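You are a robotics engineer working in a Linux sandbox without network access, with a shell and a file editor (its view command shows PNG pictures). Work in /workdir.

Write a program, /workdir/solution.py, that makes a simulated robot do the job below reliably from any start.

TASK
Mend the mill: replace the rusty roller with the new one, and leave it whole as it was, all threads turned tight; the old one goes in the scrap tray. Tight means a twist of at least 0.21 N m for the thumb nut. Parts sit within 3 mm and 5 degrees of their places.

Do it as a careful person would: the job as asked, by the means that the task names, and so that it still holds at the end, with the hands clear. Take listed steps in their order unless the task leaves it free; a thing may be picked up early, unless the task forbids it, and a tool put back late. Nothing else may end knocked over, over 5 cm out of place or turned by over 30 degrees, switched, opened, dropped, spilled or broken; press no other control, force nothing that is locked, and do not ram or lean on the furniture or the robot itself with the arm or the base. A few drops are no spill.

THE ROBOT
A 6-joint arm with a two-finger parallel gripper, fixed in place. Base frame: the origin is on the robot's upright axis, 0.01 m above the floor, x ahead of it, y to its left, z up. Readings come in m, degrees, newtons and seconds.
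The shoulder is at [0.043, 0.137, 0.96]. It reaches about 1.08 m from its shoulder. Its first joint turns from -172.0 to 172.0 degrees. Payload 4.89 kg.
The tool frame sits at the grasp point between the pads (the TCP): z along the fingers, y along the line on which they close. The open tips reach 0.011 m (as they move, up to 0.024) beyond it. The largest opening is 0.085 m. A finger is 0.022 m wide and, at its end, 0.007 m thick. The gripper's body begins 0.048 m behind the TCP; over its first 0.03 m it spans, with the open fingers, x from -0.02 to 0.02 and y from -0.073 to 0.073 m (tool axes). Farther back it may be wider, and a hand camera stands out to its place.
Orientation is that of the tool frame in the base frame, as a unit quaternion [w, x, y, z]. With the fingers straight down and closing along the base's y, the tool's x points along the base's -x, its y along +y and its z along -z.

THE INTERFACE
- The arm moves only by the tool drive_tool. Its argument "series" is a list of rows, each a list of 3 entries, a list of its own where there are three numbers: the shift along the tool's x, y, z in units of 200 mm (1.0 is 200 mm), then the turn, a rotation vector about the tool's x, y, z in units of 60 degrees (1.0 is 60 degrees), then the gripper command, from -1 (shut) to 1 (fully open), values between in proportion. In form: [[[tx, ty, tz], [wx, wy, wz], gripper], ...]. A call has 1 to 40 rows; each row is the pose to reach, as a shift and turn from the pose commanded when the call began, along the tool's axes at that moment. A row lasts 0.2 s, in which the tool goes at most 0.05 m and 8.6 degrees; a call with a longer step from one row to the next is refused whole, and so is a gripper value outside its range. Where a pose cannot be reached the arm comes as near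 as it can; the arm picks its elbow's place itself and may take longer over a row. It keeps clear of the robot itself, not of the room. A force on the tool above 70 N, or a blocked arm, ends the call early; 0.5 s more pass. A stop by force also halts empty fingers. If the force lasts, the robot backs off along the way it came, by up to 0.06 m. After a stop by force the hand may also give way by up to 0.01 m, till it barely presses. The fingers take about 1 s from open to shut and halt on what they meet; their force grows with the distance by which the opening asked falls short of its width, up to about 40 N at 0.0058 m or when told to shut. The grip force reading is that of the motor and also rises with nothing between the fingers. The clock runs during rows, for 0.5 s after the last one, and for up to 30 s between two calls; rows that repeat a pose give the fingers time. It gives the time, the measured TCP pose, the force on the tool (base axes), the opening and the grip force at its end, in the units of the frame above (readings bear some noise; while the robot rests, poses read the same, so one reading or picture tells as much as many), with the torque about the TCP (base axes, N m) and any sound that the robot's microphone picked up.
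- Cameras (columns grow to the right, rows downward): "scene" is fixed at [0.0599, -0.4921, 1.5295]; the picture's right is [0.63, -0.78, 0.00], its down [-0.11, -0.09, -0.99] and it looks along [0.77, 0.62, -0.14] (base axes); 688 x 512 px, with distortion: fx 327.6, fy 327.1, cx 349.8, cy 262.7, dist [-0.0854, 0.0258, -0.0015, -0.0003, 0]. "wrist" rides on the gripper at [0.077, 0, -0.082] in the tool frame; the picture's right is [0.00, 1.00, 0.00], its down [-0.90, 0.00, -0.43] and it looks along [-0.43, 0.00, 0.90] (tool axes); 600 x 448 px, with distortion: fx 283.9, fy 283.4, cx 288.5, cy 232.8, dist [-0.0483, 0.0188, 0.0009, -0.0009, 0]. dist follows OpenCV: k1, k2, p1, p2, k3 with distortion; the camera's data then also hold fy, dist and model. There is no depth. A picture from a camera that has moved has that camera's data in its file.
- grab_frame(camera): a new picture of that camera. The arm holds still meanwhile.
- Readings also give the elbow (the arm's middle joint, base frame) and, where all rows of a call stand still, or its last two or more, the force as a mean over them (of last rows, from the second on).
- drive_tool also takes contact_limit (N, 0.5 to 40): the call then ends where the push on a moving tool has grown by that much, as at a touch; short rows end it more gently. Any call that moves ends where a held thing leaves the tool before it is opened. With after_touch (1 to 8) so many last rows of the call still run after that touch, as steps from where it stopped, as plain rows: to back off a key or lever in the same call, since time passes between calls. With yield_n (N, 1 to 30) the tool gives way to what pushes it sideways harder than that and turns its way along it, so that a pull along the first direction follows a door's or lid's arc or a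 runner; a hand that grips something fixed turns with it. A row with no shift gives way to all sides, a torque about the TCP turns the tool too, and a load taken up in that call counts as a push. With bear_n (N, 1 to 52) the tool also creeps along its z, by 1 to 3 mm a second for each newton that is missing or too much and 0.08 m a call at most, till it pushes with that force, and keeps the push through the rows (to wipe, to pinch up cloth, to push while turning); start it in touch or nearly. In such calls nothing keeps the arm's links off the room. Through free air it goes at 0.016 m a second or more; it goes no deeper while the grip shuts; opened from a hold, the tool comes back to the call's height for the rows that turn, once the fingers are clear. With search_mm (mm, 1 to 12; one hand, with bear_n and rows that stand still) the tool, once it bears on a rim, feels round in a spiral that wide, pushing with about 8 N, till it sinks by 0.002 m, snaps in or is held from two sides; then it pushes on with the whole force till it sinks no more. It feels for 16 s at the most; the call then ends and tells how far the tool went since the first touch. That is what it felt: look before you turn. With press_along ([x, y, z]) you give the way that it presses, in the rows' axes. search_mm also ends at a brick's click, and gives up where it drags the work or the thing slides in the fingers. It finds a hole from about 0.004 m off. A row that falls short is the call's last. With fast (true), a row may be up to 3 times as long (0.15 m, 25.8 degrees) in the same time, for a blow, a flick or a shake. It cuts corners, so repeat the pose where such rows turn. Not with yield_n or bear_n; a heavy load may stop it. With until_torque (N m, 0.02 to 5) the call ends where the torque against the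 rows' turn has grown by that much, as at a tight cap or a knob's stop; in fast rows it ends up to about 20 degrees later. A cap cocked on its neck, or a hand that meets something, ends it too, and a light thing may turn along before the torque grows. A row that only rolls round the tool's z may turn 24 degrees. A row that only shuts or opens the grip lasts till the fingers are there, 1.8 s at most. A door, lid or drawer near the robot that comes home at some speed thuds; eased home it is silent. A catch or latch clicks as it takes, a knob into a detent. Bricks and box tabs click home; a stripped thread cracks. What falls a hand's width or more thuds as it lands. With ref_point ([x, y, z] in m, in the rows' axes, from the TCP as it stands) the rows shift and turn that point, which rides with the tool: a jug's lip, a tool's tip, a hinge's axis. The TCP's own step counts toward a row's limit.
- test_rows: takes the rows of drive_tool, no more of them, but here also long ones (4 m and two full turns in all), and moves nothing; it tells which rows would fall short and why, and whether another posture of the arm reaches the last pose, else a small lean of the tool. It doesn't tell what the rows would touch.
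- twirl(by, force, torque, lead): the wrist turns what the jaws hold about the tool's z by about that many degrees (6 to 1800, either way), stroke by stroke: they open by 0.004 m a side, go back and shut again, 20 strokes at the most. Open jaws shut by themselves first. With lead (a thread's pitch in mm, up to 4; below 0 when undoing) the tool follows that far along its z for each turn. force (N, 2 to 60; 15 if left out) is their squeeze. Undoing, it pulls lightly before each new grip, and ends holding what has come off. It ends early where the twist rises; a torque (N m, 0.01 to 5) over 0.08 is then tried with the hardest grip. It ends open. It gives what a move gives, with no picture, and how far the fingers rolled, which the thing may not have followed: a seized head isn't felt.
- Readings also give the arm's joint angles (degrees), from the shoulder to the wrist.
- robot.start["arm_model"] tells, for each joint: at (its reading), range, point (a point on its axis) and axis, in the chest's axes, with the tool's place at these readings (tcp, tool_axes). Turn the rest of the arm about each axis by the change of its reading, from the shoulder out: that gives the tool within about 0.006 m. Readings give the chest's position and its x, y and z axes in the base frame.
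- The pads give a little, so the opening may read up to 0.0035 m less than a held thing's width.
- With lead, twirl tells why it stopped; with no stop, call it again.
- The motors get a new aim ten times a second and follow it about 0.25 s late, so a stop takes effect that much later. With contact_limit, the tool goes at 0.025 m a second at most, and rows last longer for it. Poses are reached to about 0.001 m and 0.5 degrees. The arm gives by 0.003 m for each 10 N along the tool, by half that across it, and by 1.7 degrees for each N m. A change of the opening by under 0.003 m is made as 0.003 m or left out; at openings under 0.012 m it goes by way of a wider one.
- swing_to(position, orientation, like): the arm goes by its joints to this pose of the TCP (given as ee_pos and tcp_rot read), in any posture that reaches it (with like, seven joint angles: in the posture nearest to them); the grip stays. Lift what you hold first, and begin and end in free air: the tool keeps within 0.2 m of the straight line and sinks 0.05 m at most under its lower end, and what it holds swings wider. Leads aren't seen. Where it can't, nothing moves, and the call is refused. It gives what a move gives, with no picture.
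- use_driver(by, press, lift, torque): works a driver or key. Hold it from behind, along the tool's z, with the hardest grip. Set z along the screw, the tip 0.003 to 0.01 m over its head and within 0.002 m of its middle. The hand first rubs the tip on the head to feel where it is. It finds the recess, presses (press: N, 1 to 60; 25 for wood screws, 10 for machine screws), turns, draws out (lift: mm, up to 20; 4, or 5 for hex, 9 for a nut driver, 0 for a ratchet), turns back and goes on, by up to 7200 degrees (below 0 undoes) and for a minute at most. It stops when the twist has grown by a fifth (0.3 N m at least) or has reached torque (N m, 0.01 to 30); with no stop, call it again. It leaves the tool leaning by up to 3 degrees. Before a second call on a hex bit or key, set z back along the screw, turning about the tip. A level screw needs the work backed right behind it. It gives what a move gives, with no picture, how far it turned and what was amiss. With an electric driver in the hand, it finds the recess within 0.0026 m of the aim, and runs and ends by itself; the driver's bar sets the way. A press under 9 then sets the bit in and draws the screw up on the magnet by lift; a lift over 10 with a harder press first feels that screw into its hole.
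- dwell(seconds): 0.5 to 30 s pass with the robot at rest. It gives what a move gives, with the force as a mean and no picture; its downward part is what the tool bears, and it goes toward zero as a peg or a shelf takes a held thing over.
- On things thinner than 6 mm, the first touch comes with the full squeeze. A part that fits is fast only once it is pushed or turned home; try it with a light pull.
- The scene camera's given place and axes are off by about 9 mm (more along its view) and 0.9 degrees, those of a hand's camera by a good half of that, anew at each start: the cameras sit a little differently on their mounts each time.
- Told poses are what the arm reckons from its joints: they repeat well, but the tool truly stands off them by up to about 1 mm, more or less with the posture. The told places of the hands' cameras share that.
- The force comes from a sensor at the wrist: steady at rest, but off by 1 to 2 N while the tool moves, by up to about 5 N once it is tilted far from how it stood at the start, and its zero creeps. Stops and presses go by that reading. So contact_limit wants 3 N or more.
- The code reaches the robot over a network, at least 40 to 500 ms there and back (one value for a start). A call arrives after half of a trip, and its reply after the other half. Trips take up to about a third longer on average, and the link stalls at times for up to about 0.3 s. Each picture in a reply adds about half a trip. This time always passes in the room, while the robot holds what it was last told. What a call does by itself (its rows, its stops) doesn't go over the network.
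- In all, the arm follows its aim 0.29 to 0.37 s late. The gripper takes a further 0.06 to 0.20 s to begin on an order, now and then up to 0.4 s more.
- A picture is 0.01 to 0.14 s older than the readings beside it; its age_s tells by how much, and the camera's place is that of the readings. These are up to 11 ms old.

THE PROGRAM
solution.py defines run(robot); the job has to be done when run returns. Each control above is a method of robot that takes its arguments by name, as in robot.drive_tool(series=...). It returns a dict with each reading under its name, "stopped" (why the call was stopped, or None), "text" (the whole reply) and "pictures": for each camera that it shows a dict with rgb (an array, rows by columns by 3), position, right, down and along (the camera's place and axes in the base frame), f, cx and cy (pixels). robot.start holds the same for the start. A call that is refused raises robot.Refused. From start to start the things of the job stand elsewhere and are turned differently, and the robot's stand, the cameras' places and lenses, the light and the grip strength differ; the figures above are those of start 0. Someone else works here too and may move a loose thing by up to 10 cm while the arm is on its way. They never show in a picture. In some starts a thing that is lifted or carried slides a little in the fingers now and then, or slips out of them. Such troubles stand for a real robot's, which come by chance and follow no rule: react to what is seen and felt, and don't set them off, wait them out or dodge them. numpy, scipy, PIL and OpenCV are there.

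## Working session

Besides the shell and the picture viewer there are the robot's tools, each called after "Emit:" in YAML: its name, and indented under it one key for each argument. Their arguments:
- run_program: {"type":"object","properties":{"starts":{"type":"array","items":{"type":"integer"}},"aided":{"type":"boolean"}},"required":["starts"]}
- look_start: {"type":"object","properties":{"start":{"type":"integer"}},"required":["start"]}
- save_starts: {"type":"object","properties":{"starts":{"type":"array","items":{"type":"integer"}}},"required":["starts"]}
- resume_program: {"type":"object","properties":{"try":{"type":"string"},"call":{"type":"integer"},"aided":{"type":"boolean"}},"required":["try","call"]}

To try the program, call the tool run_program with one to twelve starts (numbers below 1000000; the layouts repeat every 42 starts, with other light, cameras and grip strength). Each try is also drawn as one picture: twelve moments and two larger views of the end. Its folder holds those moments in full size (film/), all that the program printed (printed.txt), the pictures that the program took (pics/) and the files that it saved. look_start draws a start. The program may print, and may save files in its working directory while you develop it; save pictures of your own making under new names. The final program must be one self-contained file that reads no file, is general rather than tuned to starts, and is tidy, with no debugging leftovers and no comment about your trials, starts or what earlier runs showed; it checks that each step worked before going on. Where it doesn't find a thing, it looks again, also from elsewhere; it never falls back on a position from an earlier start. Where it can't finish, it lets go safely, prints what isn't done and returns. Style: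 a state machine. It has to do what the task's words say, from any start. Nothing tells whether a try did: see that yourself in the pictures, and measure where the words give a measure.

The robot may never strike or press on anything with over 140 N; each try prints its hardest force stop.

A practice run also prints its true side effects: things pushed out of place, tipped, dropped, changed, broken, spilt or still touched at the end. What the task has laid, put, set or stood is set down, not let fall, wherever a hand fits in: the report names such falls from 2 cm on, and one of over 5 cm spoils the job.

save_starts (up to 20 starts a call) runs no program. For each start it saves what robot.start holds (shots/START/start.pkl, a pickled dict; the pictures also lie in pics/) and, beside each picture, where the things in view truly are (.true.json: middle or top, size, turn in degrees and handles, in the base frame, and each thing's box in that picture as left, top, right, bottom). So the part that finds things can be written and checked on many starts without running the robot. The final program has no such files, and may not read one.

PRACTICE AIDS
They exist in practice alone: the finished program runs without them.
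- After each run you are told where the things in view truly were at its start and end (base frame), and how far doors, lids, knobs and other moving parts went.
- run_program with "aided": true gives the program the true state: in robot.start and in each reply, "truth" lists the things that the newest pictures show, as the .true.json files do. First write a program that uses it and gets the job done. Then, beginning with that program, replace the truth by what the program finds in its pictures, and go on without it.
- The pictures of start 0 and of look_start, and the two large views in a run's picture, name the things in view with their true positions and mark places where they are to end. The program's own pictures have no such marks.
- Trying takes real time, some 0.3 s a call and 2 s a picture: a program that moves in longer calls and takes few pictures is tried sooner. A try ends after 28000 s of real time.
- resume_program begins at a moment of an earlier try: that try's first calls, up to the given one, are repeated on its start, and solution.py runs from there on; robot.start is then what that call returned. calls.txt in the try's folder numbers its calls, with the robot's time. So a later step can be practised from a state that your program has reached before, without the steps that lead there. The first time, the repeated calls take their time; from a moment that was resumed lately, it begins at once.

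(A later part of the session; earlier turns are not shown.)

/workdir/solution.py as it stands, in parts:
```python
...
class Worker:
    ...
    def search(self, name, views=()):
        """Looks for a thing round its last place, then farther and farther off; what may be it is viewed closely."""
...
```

Emit:
run_program:
  starts: [283,284,285,286,287,289,290,291,294,298,300,350]

```text
start 283: the program ran to its end; ended at 4314 s after 1260 calls; force stops 0; side effects: mill feed right on the floor; picture: runs/050_start283/film.png
truly, at the start (base frame, m): drive roller middle [0.16, 0.71, 0.842], turned 11.0 degrees; roller middle [0.124, 0.678, 0.832], turned -4.0 degrees; roller middle [0.41, 0.586, 0.817], turned -109.0 degrees; bridge plate middle [0.159, 0.693, 0.884], turned -4.0 degrees; bronze bush middle [0.124, 0.678, 0.889], turned -4.0 degrees; bronze bush middle [0.192, 0.674, 0.889], turned -4.0 degrees; mill crank middle [0.168, 0.67, 0.938], turned -79.0 degrees; thumb nut middle [0.071, 0.698, 0.897], turned -4.0 degrees; thumb nut middle [0.247, 0.687, 0.897], turned -4.0 degrees; rusty roller middle [0.192, 0.674, 0.832], turned -4.0 degrees; scrap tray top [0.529, 0.628, 0.753], turned -11.0 degrees
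truly, at the end (base frame, m): drive roller middle [0.16, 0.71, 0.843], turned 11.0 degrees; roller middle [0.124, 0.678, 0.832], turned -4.0 degrees; bridge plate middle [-0.102, 0.701, 0.755], turned 131.0 degrees; bronze bush middle [-0.115, 0.69, 0.76], turned 131.0 degrees; bronze bush middle [-0.067, 0.687, 0.76], turned 131.0 degrees; bronze bush middle [-0.112, 0.738, 0.76], turned 131.0 degrees; mill crank middle [0.167, 0.823, 0.779], turned -169.0 degrees; thumb nut middle [-0.016, 0.774, 0.756], turned 144.0 degrees; thumb nut middle [0.342, 0.751, 0.756], turned 135.0 degrees; rusty roller middle [0.551, 0.608, 0.777], turned -2.0 degrees; scrap tray top [0.557, 0.629, 0.753], turned -4.0 degrees
Trouble in "scrap the rusty roller": it slipped out of the fingers
Trouble in "scrap the rusty roller": the new roller is not to be seen
Trouble in "fit the new roller": the new roller is not to be seen
Trouble in "fit the new roller": the new roller is not to be seen
Trouble in "fit the new roller": the new roller is not to be seen
Trouble in "fit the new roller": the new roller is not to be seen
Trouble in "fit the new roller": the new roller is not to be seen
Trouble in "fit the new roller": the new roller is not to be seen
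Trouble in "fit the new roller": the new roller is not to be seen
Trouble in "fit the new roller": the new roller is not to be seen
Not done: fit the new roller; put on the bridge; tighten the left nut; tighten the right nut; seat the bushes; put on the crank; check the tray; withdraw

start 284: the program ran to its end; ended at 1758 s after 586 calls; force stops 0; side effects: none; picture: runs/050_start284/film.png
truly, at the start (base frame, m): drive roller middle [0.178, 0.742, 0.843], turned 14.0 degrees; roller middle [0.144, 0.708, 0.832], turned -1.0 degrees; roller middle [0.315, 0.609, 0.817], turned -50.0 degrees; bridge plate middle [0.178, 0.725, 0.884], turned -1.0 degrees; bronze bush middle [0.144, 0.708, 0.889], turned -1.0 degrees; bronze bush middle [0.212, 0.708, 0.889], turned -1.0 degrees; mill crank middle [0.189, 0.702, 0.938], turned -76.0 degrees; thumb nut middle [0.09, 0.726, 0.897], turned -1.0 degrees; thumb nut middle [0.266, 0.724, 0.897], turned -1.0 degrees; rusty roller middle [0.212, 0.708, 0.832], turned -1.0 degrees; scrap tray top [0.562, 0.762, 0.753], turned -22.0 degrees
truly, at the end (base frame, m): drive roller middle [0.178, 0.742, 0.843], turned 14.0 degrees; roller middle [0.144, 0.708, 0.832], turned -1.0 degrees; roller middle [0.212, 0.707, 0.832], turned 58.0 degrees; bridge plate middle [0.179, 0.725, 0.884], turned -1.0 degrees; bronze bush middle [0.179, 0.742, 0.889], turned -1.0 degrees; bronze bush middle [0.144, 0.708, 0.889], turned -1.0 degrees; bronze bush middle [0.212, 0.707, 0.889], turned -1.0 degrees; mill crank middle [0.189, 0.703, 0.938], turned -76.0 degrees; thumb nut middle [0.09, 0.726, 0.897], turned 73.0 degrees; thumb nut middle [0.266, 0.724, 0.897], turned 98.0 degrees; rusty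 roller middle [0.567, 0.761, 0.778], turned 157.0 degrees; scrap tray top [0.562, 0.762, 0.753], turned -22.0 degrees

start 285: the program ran to its end; ended at 2124 s after 757 calls; force stops 0; side effects: none; picture: runs/050_start285/film.png
truly, at the start (base frame, m): drive roller middle [0.724, 0.422, 0.843], turned -32.0 degrees; roller middle [0.676, 0.424, 0.832], turned -47.0 degrees; roller middle [0.875, 0.363, 0.817], turned -35.0 degrees; bridge plate middle [0.712, 0.411, 0.885], turned -47.0 degrees; bronze bush middle [0.724, 0.422, 0.89], turned -47.0 degrees; bronze bush middle [0.676, 0.424, 0.89], turned -47.0 degrees; bronze bush middle [0.723, 0.374, 0.89], turned -47.0 degrees; mill crank middle [0.703, 0.388, 0.938], turned -122.0 degrees; thumb nut middle [0.652, 0.475, 0.898], turned -47.0 degrees; thumb nut middle [0.772, 0.346, 0.898], turned -47.0 degrees; rusty roller middle [0.723, 0.374, 0.832], turned -47.0 degrees; scrap tray top [1.034, 0.169, 0.754], turned -35.0 degrees
truly, at the end (base frame, m): drive roller middle [0.724, 0.422, 0.843], turned -32.0 degrees; roller middle [0.676, 0.424, 0.832], turned -47.0 degrees; roller middle [0.723, 0.374, 0.832], turned 14.0 degrees; bridge plate middle [0.712, 0.411, 0.885], turned -47.0 degrees; bronze bush middle [0.724, 0.422, 0.89], turned -47.0 degrees; bronze bush middle [0.676, 0.424, 0.89], turned -47.0 degrees; bronze bush middle [0.723, 0.374, 0.89], turned -47.0 degrees; mill crank middle [0.703, 0.388, 0.938], turned -122.0 degrees; thumb nut middle [0.652, 0.475, 0.898], turned 81.0 degrees; thumb nut middle [0.772, 0.346, 0.898], turned 37.0 degrees; rusty roller middle [1.039, 0.172, 0.778], turned 162.0 degrees; scrap tray top [1.034, 0.169,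 0.754], turned -35.0 degrees
Trouble in "put on the crank": it slipped out of the fingers

start 286: the program ran to its end; ended at 1649 s after 615 calls; force stops 0; side effects: none; picture: runs/050_start286/film.png
truly, at the start (base frame, m): drive roller middle [0.557, 0.509, 0.827], turned -30.0 degrees; roller middle [0.509, 0.509, 0.816], turned -45.0 degrees; roller middle [0.673, 0.483, 0.801], turned 141.0 degrees; bridge plate middle [0.545, 0.497, 0.869], turned -45.0 degrees; bronze bush middle [0.557, 0.509, 0.874], turned -45.0 degrees; bronze bush middle [0.509, 0.509, 0.874], turned -45.0 degrees; bronze bush middle [0.557, 0.461, 0.874], turned -45.0 degrees; mill crank middle [0.537, 0.473, 0.922], turned -120.0 degrees; thumb nut middle [0.483, 0.559, 0.882], turned -45.0 degrees; thumb nut middle [0.607, 0.434, 0.882], turned -45.0 degrees; rusty roller middle [0.557, 0.461, 0.816], turned -45.0 degrees; scrap tray top [0.794, 0.19, 0.738], turned -14.0 degrees
truly, at the end (base frame, m): drive roller middle [0.557, 0.509, 0.827], turned -30.0 degrees; roller middle [0.509, 0.509, 0.816], turned -45.0 degrees; roller middle [0.557, 0.461, 0.816], turned -166.0 degrees; bridge plate middle [0.545, 0.497, 0.869], turned -45.0 degrees; bronze bush middle [0.509, 0.509, 0.874], turned -45.0 degrees; bronze bush middle [0.557, 0.461, 0.874], turned -45.0 degrees; mill crank middle [0.536, 0.474, 0.922], turned -120.0 degrees; thumb nut middle [0.483, 0.559, 0.882], turned 120.0 degrees; thumb nut middle [0.607, 0.434, 0.882], turned 29.0 degrees; rusty roller middle [0.785, 0.19, 0.762], turned -8.0 degrees; scrap tray top [0.794, 0.19, 0.738], turned -14.0 degrees

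start 287: the program ran to its end; ended at 1982 s after 637 calls; force stops 0; side effects: none; picture: runs/050_start287/film.png
truly, at the start (base frame, m): drive roller middle [0.555, 0.663, 0.833], turned -23.0 degrees; roller middle [0.507, 0.657, 0.823], turned -38.0 degrees; roller middle [0.376, 0.598, 0.808], turned 138.0 degrees; bridge plate middle [0.544, 0.65, 0.875], turned -38.0 degrees; bronze bush middle [0.555, 0.663, 0.88], turned -38.0 degrees; bronze bush middle [0.507, 0.657, 0.88], turned -38.0 degrees; mill crank middle [0.539, 0.625, 0.928], turned -113.0 degrees; thumb nut middle [0.475, 0.704, 0.888], turned -38.0 degrees; thumb nut middle [0.614, 0.595, 0.888], turned -38.0 degrees; rusty roller middle [0.561, 0.615, 0.823], turned -38.0 degrees; scrap tray top [0.79, 0.409, 0.744], turned 141.0 degrees
truly, at the end (base frame, m): drive roller middle [0.555, 0.663, 0.833], turned -23.0 degrees; roller middle [0.507, 0.657, 0.823], turned -38.0 degrees; roller middle [0.561, 0.615, 0.823], turned -129.0 degrees; bridge plate middle [0.544, 0.65, 0.875], turned -38.0 degrees; bronze bush middle [0.555, 0.663, 0.88], turned -38.0 degrees; bronze bush middle [0.507, 0.657, 0.88], turned -38.0 degrees; bronze bush middle [0.561, 0.615, 0.88], turned -38.0 degrees; mill crank middle [0.539, 0.625, 0.928], turned -113.0 degrees; thumb nut middle [0.475, 0.704, 0.888], turned 175.0 degrees; thumb nut middle [0.614, 0.595, 0.888], turned 35.0 degrees; rusty roller middle [0.792, 0.409, 0.769], turned 149.0 degrees; scrap tray top [0.79, 0.409, 0.744], turned 141.0 degrees

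start 289: the program ran to its end; ended at 2131 s after 785 calls; force stops 0; side effects: none; picture: runs/050_start289/film.png
truly, at the start (base frame, m): drive roller middle [0.208, 0.734, 0.843], turned 9.0 degrees; roller middle [0.17, 0.704, 0.832], turned -6.0 degrees; roller middle [0.431, 0.744, 0.817], turned -2.0 degrees; bridge plate middle [0.206, 0.717, 0.884], turned -6.0 degrees; bronze bush middle [0.17, 0.704, 0.889], turned -6.0 degrees; bronze bush middle [0.238, 0.696, 0.889], turned -6.0 degrees; mill crank middle [0.214, 0.694, 0.938], turned -81.0 degrees; thumb nut middle [0.118, 0.727, 0.897], turned -6.0 degrees; thumb nut middle [0.293, 0.707, 0.897], turned -6.0 degrees; rusty roller middle [0.238, 0.696, 0.832], turned -6.0 degrees; scrap tray top [0.616, 0.691, 0.753], turned 0.0 degrees
truly, at the end (base frame, m): drive roller middle [0.208, 0.734, 0.843], turned 9.0 degrees; roller middle [0.17, 0.704, 0.832], turned -6.0 degrees; roller middle [0.238, 0.696, 0.832], turned 85.0 degrees; bridge plate middle [0.206, 0.717, 0.884], turned -6.0 degrees; bronze bush middle [0.207, 0.734, 0.889], turned -6.0 degrees; bronze bush middle [0.17, 0.703, 0.889], turned -6.0 degrees; bronze bush middle [0.238, 0.696, 0.889], turned -6.0 degrees; mill crank middle [0.214, 0.694, 0.938], turned -81.0 degrees; thumb nut middle [0.118, 0.727, 0.897], turned 68.0 degrees; thumb nut middle [0.293, 0.707, 0.897], turned -81.0 degrees; rusty roller middle [0.615, 0.693, 0.778], turned -175.0 degrees; scrap tray top [0.616, 0.691, 0.753], turned 0.0 degrees
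Trouble in "tighten the right nut": it slipped out of the fingers

start 290: the program ran to its end; ended at 1708 s after 592 calls; force stops 0; side effects: none; picture: runs/050_start290/film.png
truly, at the start (base frame, m): drive roller middle [0.587, 0.531, 0.839], turned -30.0 degrees; roller middle [0.539, 0.532, 0.828], turned -45.0 degrees; roller middle [0.58, 0.359, 0.813], turned 135.0 degrees; bridge plate middle [0.575, 0.52, 0.88], turned -45.0 degrees; bronze bush middle [0.587, 0.531, 0.885], turned -45.0 degrees; bronze bush middle [0.539, 0.532, 0.885], turned -45.0 degrees; bronze bush middle [0.587, 0.483, 0.885], turned -45.0 degrees; mill crank middle [0.566, 0.496, 0.934], turned -120.0 degrees; thumb nut middle [0.513, 0.582, 0.893], turned -45.0 degrees; thumb nut middle [0.637, 0.457, 0.893], turned -45.0 degrees; rusty roller middle [0.587, 0.483, 0.828], turned -45.0 degrees; scrap tray top [0.797, 0.224, 0.749], turned -44.0 degrees; scrap tray middle [0.797, 0.224, 0.76], turned -44.0 degrees
truly, at the end (base frame, m): drive roller middle [0.587, 0.531, 0.839], turned -30.0 degrees; roller middle [0.539, 0.532, 0.828], turned -45.0 degrees; roller middle [0.587, 0.483, 0.828], turned -135.0 degrees; bridge plate middle [0.575, 0.52, 0.88], turned -45.0 degrees; bronze bush middle [0.587, 0.532, 0.885], turned -45.0 degrees; bronze bush middle [0.539, 0.532, 0.885], turned -45.0 degrees; bronze bush middle [0.587, 0.484, 0.885], turned -45.0 degrees; mill crank middle [0.566, 0.496, 0.934], turned -120.0 degrees; thumb nut middle [0.513, 0.582, 0.893], turned 127.0 degrees; thumb nut middle [0.637, 0.457, 0.893], turned 26.0 degrees; rusty roller middle [0.799, 0.228, 0.773], turned 139.0 degrees; scrap tray top [0.797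, 0.224, 0.749], turned -44.0 degrees

start 291: the program ran to its end; ended at 1727 s after 617 calls; force stops 0; side effects: none; picture: runs/050_start291/film.png
truly, at the start (base frame, m): drive roller middle [0.08, 0.811, 0.835], turned 12.0 degrees; roller middle [0.044, 0.779, 0.824], turned -3.0 degrees; roller middle [0.107, 0.648, 0.809], turned 79.0 degrees; bridge plate middle [0.079, 0.794, 0.877], turned -3.0 degrees; bronze bush middle [0.044, 0.779, 0.882], turned -3.0 degrees; bronze bush middle [0.112, 0.776, 0.882], turned -3.0 degrees; mill crank middle [0.088, 0.771, 0.93], turned -78.0 degrees; thumb nut middle [-0.009, 0.799, 0.89], turned -3.0 degrees; thumb nut middle [0.167, 0.79, 0.89], turned -3.0 degrees; rusty roller middle [0.112, 0.776, 0.824], turned -3.0 degrees; scrap tray top [0.48, 0.77, 0.746], turned 2.0 degrees
truly, at the end (base frame, m): drive roller middle [0.08, 0.811, 0.835], turned 12.0 degrees; roller middle [0.044, 0.779, 0.824], turned -3.0 degrees; roller middle [0.112, 0.776, 0.824], turned -152.0 degrees; bridge plate middle [0.079, 0.794, 0.877], turned -3.0 degrees; bronze bush middle [0.08, 0.811, 0.882], turned -3.0 degrees; bronze bush middle [0.044, 0.779, 0.882], turned -3.0 degrees; bronze bush middle [0.112, 0.776, 0.882], turned -3.0 degrees; mill crank middle [0.089, 0.771, 0.93], turned -78.0 degrees; thumb nut middle [-0.009, 0.799, 0.89], turned 169.0 degrees; thumb nut middle [0.167, 0.79, 0.89], turned 78.0 degrees; rusty roller middle [0.483, 0.775, 0.77], turned -176.0 degrees; scrap tray top [0.48, 0.77, 0.746], turned 2.0 degrees

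start 294: the program ran to its end; ended at 1701 s after 607 calls; force stops 0; side effects: none; picture: runs/050_start294/film.png
truly, at the start (base frame, m): drive roller middle [0.639, 0.59, 0.828], turned -32.0 degrees; roller middle [0.591, 0.592, 0.817], turned -47.0 degrees; roller middle [0.619, 0.414, 0.802], turned 164.0 degrees; bridge plate middle [0.626, 0.578, 0.869], turned -47.0 degrees; bronze bush middle [0.639, 0.59, 0.874], turned -47.0 degrees; bronze bush middle [0.591, 0.592, 0.874], turned -47.0 degrees; bronze bush middle [0.637, 0.542, 0.874], turned -47.0 degrees; mill crank middle [0.617, 0.555, 0.923], turned -122.0 degrees; thumb nut middle [0.566, 0.643, 0.882], turned -47.0 degrees; thumb nut middle [0.686, 0.514, 0.882], turned -47.0 degrees; rusty roller middle [0.637, 0.542, 0.817], turned -47.0 degrees; scrap tray top [0.917, 0.283, 0.738], turned -75.0 degrees
truly, at the end (base frame, m): drive roller middle [0.639, 0.59, 0.828], turned -32.0 degrees; roller middle [0.591, 0.592, 0.817], turned -47.0 degrees; roller middle [0.637, 0.541, 0.817], turned -135.0 degrees; bridge plate middle [0.627, 0.578, 0.869], turned -47.0 degrees; bronze bush middle [0.639, 0.59, 0.874], turned -47.0 degrees; bronze bush middle [0.591, 0.592, 0.874], turned -47.0 degrees; bronze bush middle [0.637, 0.542, 0.874], turned -47.0 degrees; mill crank middle [0.617, 0.555, 0.923], turned -122.0 degrees; thumb nut middle [0.566, 0.643, 0.882], turned 168.0 degrees; thumb nut middle [0.686, 0.514, 0.882], turned 26.0 degrees; rusty roller middle [0.92, 0.287, 0.763], turned 110.0 degrees; scrap tray top [0.917, 0.283, 0.738], turned -75.0 degrees

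start 298: the program ran to its end; ended at 1859 s after 610 calls; force stops 0; side effects: none; picture: runs/050_start298/film.png
truly, at the start (base frame, m): drive roller middle [0.724, 0.481, 0.834], turned -71.0 degrees; roller middle [0.687, 0.512, 0.824], turned -86.0 degrees; roller middle [0.626, 0.282, 0.809], turned -87.0 degrees; bridge plate middle [0.707, 0.479, 0.876], turned -86.0 degrees; bronze bush middle [0.687, 0.512, 0.881], turned -86.0 degrees; bronze bush middle [0.692, 0.444, 0.881], turned -86.0 degrees; mill crank middle [0.685, 0.467, 0.93], turned -161.0 degrees; thumb nut middle [0.701, 0.567, 0.889], turned -86.0 degrees; thumb nut middle [0.713, 0.392, 0.889], turned -86.0 degrees; rusty roller middle [0.692, 0.444, 0.824], turned -86.0 degrees; scrap tray top [0.815, 0.12, 0.745], turned -65.0 degrees
truly, at the end (base frame, m): drive roller middle [0.724, 0.481, 0.834], turned -71.0 degrees; roller middle [0.687, 0.512, 0.824], turned -86.0 degrees; roller middle [0.693, 0.444, 0.824], turned -58.0 degrees; bridge plate middle [0.707, 0.48, 0.876], turned -86.0 degrees; bronze bush middle [0.724, 0.481, 0.881], turned -86.0 degrees; bronze bush middle [0.688, 0.513, 0.881], turned -86.0 degrees; bronze bush middle [0.693, 0.445, 0.881], turned -86.0 degrees; mill crank middle [0.685, 0.467, 0.93], turned -161.0 degrees; thumb nut middle [0.701, 0.567, 0.889], turned 38.0 degrees; thumb nut middle [0.713, 0.392, 0.889], turned 42.0 degrees; rusty roller middle [0.816, 0.121, 0.769], turned 114.0 degrees; scrap tray top [0.815, 0.12, 0.745], turned -65.0 degrees

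start 300: the program ran to its end; ended at 2029 s after 942 calls; force stops 0; side effects: mill nut on the floor; picture: runs/050_start300/film.png
truly, at the start (base frame, m): drive roller middle [0.196, 0.8, 0.829], turned 8.0 degrees; roller middle [0.158, 0.77, 0.818], turned -7.0 degrees; roller middle [0.454, 0.866, 0.803], turned -22.0 degrees; bridge plate middle [0.194, 0.783, 0.871], turned -7.0 degrees; bronze bush middle [0.196, 0.8, 0.876], turned -7.0 degrees; bronze bush middle [0.158, 0.77, 0.876], turned -7.0 degrees; mill crank middle [0.202, 0.759, 0.924], turned -82.0 degrees; thumb nut middle [0.106, 0.793, 0.884], turned -7.0 degrees; thumb nut middle [0.281, 0.773, 0.884], turned -7.0 degrees; rusty roller middle [0.226, 0.762, 0.818], turned -7.0 degrees; scrap tray top [0.565, 0.686, 0.74], turned 8.0 degrees
truly, at the end (base frame, m): drive roller middle [0.196, 0.8, 0.829], turned 8.0 degrees; roller middle [0.158, 0.77, 0.818], turned -6.0 degrees; roller middle [0.226, 0.762, 0.818], turned 83.0 degrees; bridge plate middle [0.194, 0.783, 0.871], turned -7.0 degrees; bronze bush middle [0.196, 0.8, 0.876], turned -7.0 degrees; bronze bush middle [0.158, 0.77, 0.876], turned -7.0 degrees; bronze bush middle [0.226, 0.762, 0.876], turned -7.0 degrees; mill crank middle [0.023, 0.873, 0.766], turned -127.0 degrees; thumb nut middle [0.245, 0.41, 0.003], turned 31.0 degrees; thumb nut middle [0.266, 0.885, 0.743], turned -173.0 degrees; rusty roller middle [0.556, 0.688, 0.764], turned -166.0 degrees; scrap tray top [0.565, 0.686, 0.74], turned 8.0 degrees
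Trouble in "take off the bridge": it slipped out of the fingers
Trouble in "tighten the left nut": it slipped out of the fingers
Trouble in "tighten the left nut": the left nut is not to be seen
Trouble in "tighten the left nut": the left nut is not to be seen
Trouble in "tighten the left nut": the left nut is not to be seen
Trouble in "tighten the left nut": the hand has no room at the left nut
Trouble in "tighten the left nut": the hand has no room at the left nut
Trouble in "tighten the left nut": the hand has no room at the left nut
Trouble in "tighten the left nut": the left nut is not to be seen
Not done: tighten the left nut; tighten the right nut; seat the bushes; put on the crank; check the tray; withdraw

start 350: the program ran to its end; ended at 1724 s after 601 calls; force stops 0; side effects: none; picture: runs/050_start350/film.png
truly, at the start (base frame, m): drive roller middle [0.553, 0.59, 0.833], turned -23.0 degrees; roller middle [0.505, 0.584, 0.823], turned -38.0 degrees; roller middle [0.672, 0.466, 0.808], turned 47.0 degrees; bridge plate middle [0.542, 0.576, 0.875], turned -38.0 degrees; bronze bush middle [0.505, 0.584, 0.88], turned -38.0 degrees; bronze bush middle [0.558, 0.542, 0.88], turned -38.0 degrees; mill crank middle [0.537, 0.552, 0.929], turned -113.0 degrees; thumb nut middle [0.473, 0.631, 0.888], turned -38.0 degrees; thumb nut middle [0.611, 0.522, 0.888], turned -38.0 degrees; rusty roller middle [0.558, 0.542, 0.823], turned -38.0 degrees; scrap tray top [0.824, 0.363, 0.744], turned -30.0 degrees
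truly, at the end (base frame, m): drive roller middle [0.553, 0.59, 0.833], turned -23.0 degrees; roller middle [0.505, 0.584, 0.823], turned -38.0 degrees; roller middle [0.559, 0.542, 0.823], turned 142.0 degrees; bridge plate middle [0.542, 0.576, 0.875], turned -38.0 degrees; bronze bush middle [0.553, 0.59, 0.88], turned -38.0 degrees; bronze bush middle [0.505, 0.584, 0.88], turned -38.0 degrees; bronze bush middle [0.558, 0.542, 0.88], turned -38.0 degrees; mill crank middle [0.537, 0.552, 0.929], turned -113.0 degrees; thumb nut middle [0.473, 0.631, 0.888], turned 78.0 degrees; thumb nut middle [0.611, 0.522, 0.888], turned 80.0 degrees; rusty roller middle [0.807, 0.375, 0.768], turned 148.0 degrees; scrap tray top [0.824, 0.363, 0.744], turned -30.0 degrees
```

```bash
cd /workdir; cp solution.py /tmp/final_050.py; rm -rf /tmp/src_050; cp -r src /tmp/src_050; cat > dev/pics.py <<'E'
import cv2,glob,re,sys,numpy as np
run,t0,t1,n=sys.argv[1],float(sys.argv[2]),float(sys.argv[3]),int(sys.argv[4])
calls={int(l.split()[0]):(float(l.split()[1]),l.split()[3]) for l in open('runs/%s/calls.txt'%run) if l[0].isdigit()}
fs=sorted((int(re.search(r'(\d+)_wrist',f)[1]),f) for f in glob.glob('runs/%s/pics/*_wrist.png'%run))
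sel=[(k,f) for k,f in fs if k in calls and t0<calls[k][0]<t1]; print(len(sel)); sel=sel[::max(1,len(sel)//n)][:n]
ims=[cv2.putText(cv2.resize(cv2.imread(f),(330,246)),'%d %ds'%(k,calls[k][0]),(4,16),0,0.55,(0,255,255),2) for k,f in sel]
ims+=[0*ims[0]]*(-len(ims)%5)
cv2.imwrite('/tmp/o.png',np.vstack([np.hstack(ims[i:i+5]) for i in range(0,len(ims),5)]))
E
grep twirl runs/050_start283/calls.txt | tail -1; grep twirl runs/050_start300/calls.txt | tail -1; python dev/pics.py 050_start283 770 960 15
```

```text
130 688.1 s twirl
126 596.4 s twirl
12
```

View /tmp/o.png

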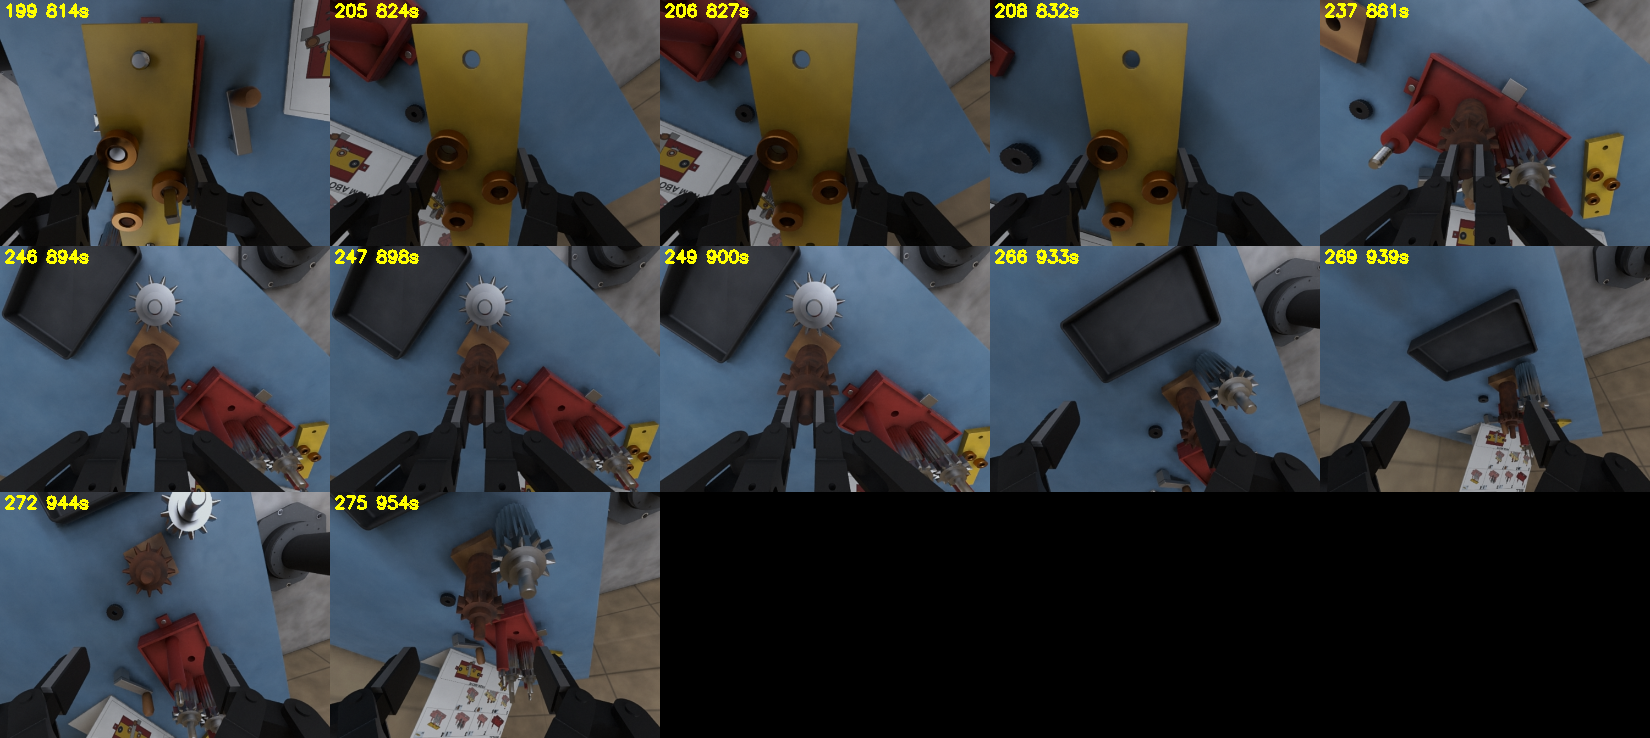

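```bash
cd /workdir; python dev/pics.py 050_start283 962 1060 10; cp /tmp/o.png /tmp/o1.png; awk '$1>=283 && $1<=304' runs/050_start283/calls.txt | awk '{printf "%s:%s:%s ",$1,$2,substr($4,1,2)}'; python dev/pics.py 050_start300 1100 1230 10; python -c "
import cv2,numpy as np
cv2.imwrite('/tmp/o.png',np.vstack([cv2.imread('/tmp/o1.png'),cv2.imread('/tmp/o.png')]))"
```

```text
5
283:1012.0:dr 284:1012.4:gr 285:1020.9:dr 286:1022.1:dr 287:1022.6:gr 288:1024.7:dr 289:1028.5:dr 290:1029.0:gr 291:1032.0:dr 292:1033.9:dr 293:1034.2:gr 294:1051.9:dr 295:1053.7:dr 296:1054.1:gr 297:1055.5:dr 298:1059.4:dr 299:1059.7:gr 300:1064.2:dr 301:1065.5:dr 302:1065.8:gr 303:1074.4:dr 304:1074.7:gr 16
```

View /tmp/o.png

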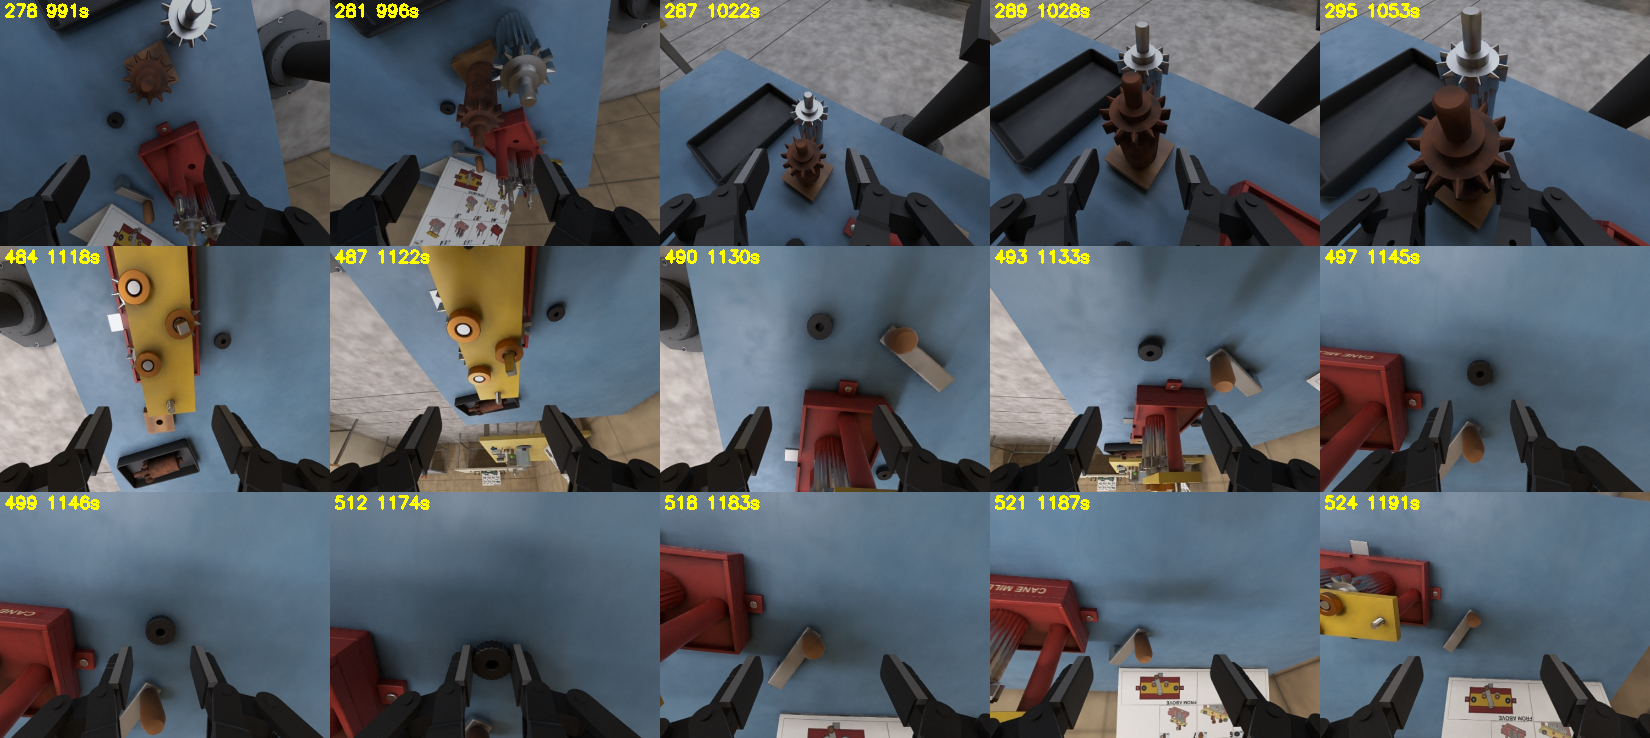

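```bash
cd /workdir; python dev/pics.py 050_start283 1054 1130 5; cp /tmp/o.png /tmp/o1.png;  python dev/pics.py 050_start283 1330 1800 10; python -c "
import cv2,numpy as np
cv2.imwrite('/tmp/o.png',np.vstack([cv2.imread('/tmp/o1.png'),cv2.imread('/tmp/o.png')]))"; grep -h 'left the tool' -B3 runs/0{37,38,40,44,45}*/log.txt | grep -c 'left the tool'; for d in runs/0{23,27,37,38,40,44,45}*; do [ -f $d/log.txt ] && awk '/==/{s=$0} /!! Slipped/{sub(/.*== /,"",s); print s}' $d/log.txt; done | sort | uniq -c
```

```text
4
48
12
      2 draw the rusty roller
      4 fit the new roller
      2 put on the bridge
      3 put on the crank
      1 scrap the rusty roller
      3 take off the bridge
      5 take off the crank
      1 tighten the left nut
      2 tighten the right nut
      5 undo the left nut
      2 undo the right nut
```

View /tmp/o.png

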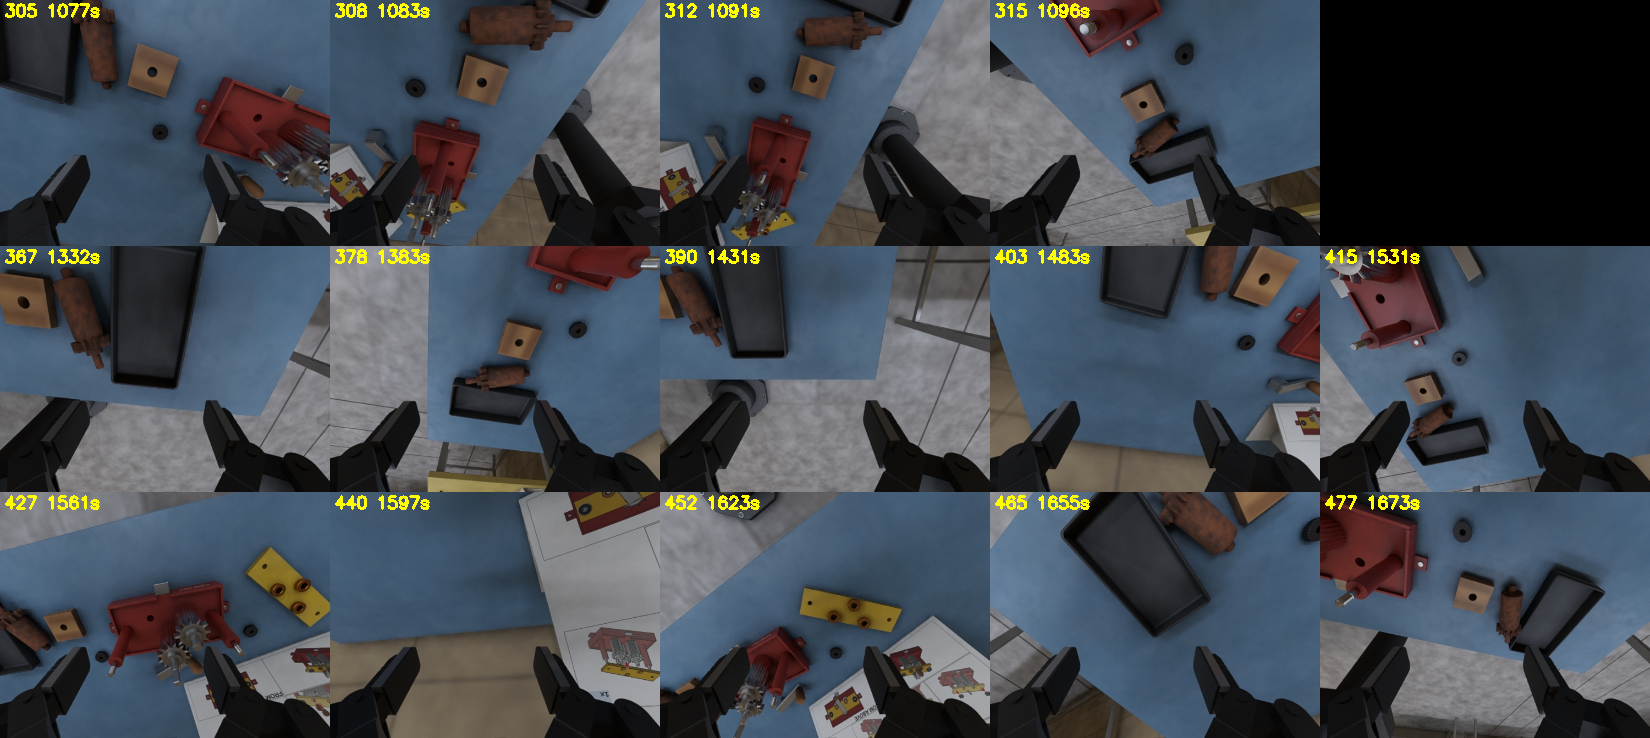

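```bash
cd /workdir && cmp solution.py /tmp/final_050.py && echo SAME && wc -l solution.py && python -m py_compile solution.py && echo COMPILES && grep -n -i -E "open\(|pickle|imwrite|\.save\(|truth|trace|debug|TODO|start [0-9]+|trial" solution.py | head -30; sed -n 1,60p solution.py
```

```text
SAME
2097 solution.py
COMPILES
778:        trials = np.random.default_rng(seed).uniform(*bounds.T, (100000, 6))
779:        hits = sum(sample(mask, view.project(trials[:, :3] + place)) for view, mask in zip(views, yellow))
781:            loss, bounds, strategy='randtobest1bin', maxiter=80, init=trials[np.argsort(-hits)[:200]], seed=seed,
"""Mend the cane mill: swap the rusty roller for the new one.

Lengths are in mm, angles in degrees, forces in N.  The mill frame has its origin in the middle
of the seated bridge plate, x along the plate towards the rusty roller's end, and z up.
"""
from collections import defaultdict, namedtuple
from contextlib import suppress
from itertools import islice, product

import cv2
import numpy as np
from scipy.optimize import differential_evolution, minimize
from scipy.spatial.transform import Rotation

X, Y, Z = np.eye(3)


class Trouble(Exception):
    """A step did not work."""


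class Slipped(Trouble):
    """The part has left the fingers."""


class Bumped(Trouble):
    """The hand has met something in what seemed free air."""


class NoView(Trouble):
    """The camera can't be brought to look at a place."""


def vec(*values):
    return np.array(values, float)


def norm(v):
    return float(np.linalg.norm(v))


def unit(v):
    v = np.asarray(v, float)
    return v / np.maximum(np.linalg.norm(v, axis=-1, keepdims=True), 1e-9)


def wrap(angle, period=360.0):
    return (angle + period / 2) % period - period / 2


def rot(vector):
    return Rotation.from_rotvec(np.array(vector, float), degrees=True).as_matrix()


def rotvec(matrix):
    return Rotation.from_matrix(matrix).as_rotvec(degrees=True)


def bearing(v):
    return float(np.degrees(np.arctan2(v[1], v[0])))
```

```bash
cd /workdir && grep -n -E "^class |^def |print\(" solution.py | head -150; tail -90 solution.py
```

```text
18:class Trouble(Exception):
22:class Slipped(Trouble):
26:class Bumped(Trouble):
30:class NoView(Trouble):
34:def vec(*values):
38:def norm(v):
42:def unit(v):
47:def wrap(angle, period=360.0):
51:def rot(vector):
55:def rotvec(matrix):
59:def bearing(v):
63:def angle_between(a, b):
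67:def aligning(a, b):
72:def down(heading, pitch=0.0):
77:class Pose:
129:class Kinematics:
174:class Arm:
295:class Piece:
329:def box(xs, ys, zs, colour, place=Pose()):
333:def rod(diameter, low, high, colour, at=(0, 0), taper=1.0):
340:def hole(diameter, z, at=(0, 0)):
346:class Shape:
400:def roller_shape(colour, flanks, square=False):
409:def frame_walls(x, y, thick, zs, colour):
414:def tip_reach(opening):
422:def hand_shape(opening):
483:def resting(shape, turn, place):
494:def sample(image, pixels, border=cv2.BORDER_CONSTANT, how=cv2.INTER_LINEAR):
503:class View:
634:def likeness(views, shape, pose, covers=(), shifts=np.zeros((1, 3)), blur=1.5):
640:def matches(view, shape, pose, covers, reach):
651:def misfit(view, pose, match):
656:def robust_step(errors_of, values, weights, spreads, scale):
668:def fit(views, shape, pose, spreads, covers=(), axes=np.eye(3), pivot=None, reaches=(5, 4, 3, 2, 1.5, 1.2, 1.2)):
691:def calibrate(views, mill, mount, height_spread):
715:def ground_grid(frame, xs, ys, z, cell):
720:def spot_mill(views):
760:def spot_bridge(views, place):
796:def disc(diameter):
801:def opened(mask, diameter):
805:def depth_inside(mask):
809:class Bench:
1034:def gap(shape, pose, other, place, cap=30.0):
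1066:def journal_grips(name, pose):
1076:def body_grips(name, pose):
1089:def plain_grips(name, pose):
1100:def stays_above(shape, turn, tool, width):
1107:def ways_to_rest(shape, pose):
1113:def slanted_grips(name, pose):
1131:def righting_grips(name, pose):
1135:def tip_touches(name, pose):
1147:class Worker:
1648:def laid_down(hold):
1653:def all_turns(poses):
1657:class Job(Worker):
2069:def give_up(job, state, trouble):
2076:            print('While letting go:', further)
2081:    print('Not done:', '; '.join(left))
2084:def run(robot):
2094:            print('Trouble in "%s": %s' % (state, trouble))
        self.check_rollers('drive roller', 'sound roller')
        if not (self.bench.mounted('new roller') and self.sits('new roller')):
            self.fit_roller('new roller')

    def fit_bridge(self):
        if self.bench.height_of('bridge') < 40:
            self.check_rollers('drive roller', 'sound roller', 'new roller')
        self.put_on('bridge', pace=1.0)

    # -- ending

    def recover(self, trouble):
        """Leaves the hand empty and in free air, with every part accounted for."""
        if self.bench is None:
            self.arm.aim = self.arm.pose
            self.arm.feel(self.within_reach(self.arm.pose.at_height(1130)), limit=20, step=5)
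        elif isinstance(trouble, Slipped):
            self.find_fallen()
        else:
            self.get_clear()
            if isinstance(trouble, Bumped):
                self.take_stock()
            if self.held:
                self.check_hold()
                self.put_aside()

    def put_down_here(self):
        """The last resort for a held part: straight down till it touches."""
        if self.held:
            self.arm.feel(self.arm.pose.raised(self.bench.floor - self.lowest(self.arm.pose) - 10))
            self.release()

    def withdraw(self):
        self.travel(self.within_reach(self.bench.mill @ Pose(OPEN_AIR, down(90))))


# Each state: what is done in it, and the state that follows.
STATES = {
    'find the mill': (Job.find_mill, 'gauge the mill'),
    'gauge the mill': (Job.gauge_mill, 'find the loose things'),
    'find the loose things': (Job.find_things, 'take off the crank'),
    'take off the crank': (lambda job: job.take_off('crank'), 'undo the left nut'),
    'undo the left nut': (lambda job: job.take_off('left nut'), 'undo the right nut'),
    'undo the right nut': (lambda job: job.take_off('right nut'), 'take off the bridge'),
    'take off the bridge': (Job.take_off_bridge, 'clear the tray'),
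    'clear the tray': (Job.clear_tray, 'draw the rusty roller'),
    'draw the rusty roller': (Job.draw_rusty_roller, 'scrap the rusty roller'),
    'scrap the rusty roller': (Job.scrap_rusty_roller, 'gather the parts'),
    'gather the parts': (Job.gather, 'fit the new roller'),
    'fit the new roller': (Job.fit_new_roller, 'put on the bridge'),
    'put on the bridge': (Job.fit_bridge, 'tighten the left nut'),
    'tighten the left nut': (lambda job: job.fit_nut('left nut'), 'tighten the right nut'),
    'tighten the right nut': (lambda job: job.fit_nut('right nut'), 'seat the bushes'),
    'seat the bushes': (Job.seat_bushes, 'put on the crank'),
    'put on the crank': (lambda job: job.put_on('crank', twist=4), 'check the tray'),
    'check the tray': (Job.scrap_rusty_roller, 'withdraw'),
    'withdraw': (Job.withdraw, None),
}
TRIES = 8


def give_up(job, state, trouble):
    """Lets go safely and tells what is left."""
    steps = (lambda: job.recover(trouble), job.put_down_here, job.withdraw)
    for step in steps if job.bench else steps[:1]:
        try:
            step()
        except (Trouble, job.arm.robot.Refused) as further:
            print('While letting go:', further)
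    left = []
    while state:
        left.append(state)
        state = STATES[state][1]
    print('Not done:', '; '.join(left))


def run(robot):
    job, state, troubles = Job(robot), 'find the mill', []
    while state and len(troubles) < TRIES:
        step, following = STATES[state]
        try:
            if troubles:
                job.recover(troubles[-1])
            step(job)
            state, troubles = following, []
        except (Trouble, robot.Refused) as trouble:
            print('Trouble in "%s": %s' % (state, trouble))
            troubles.append(trouble)
    if state:
        give_up(job, state, troubles[-1])
```

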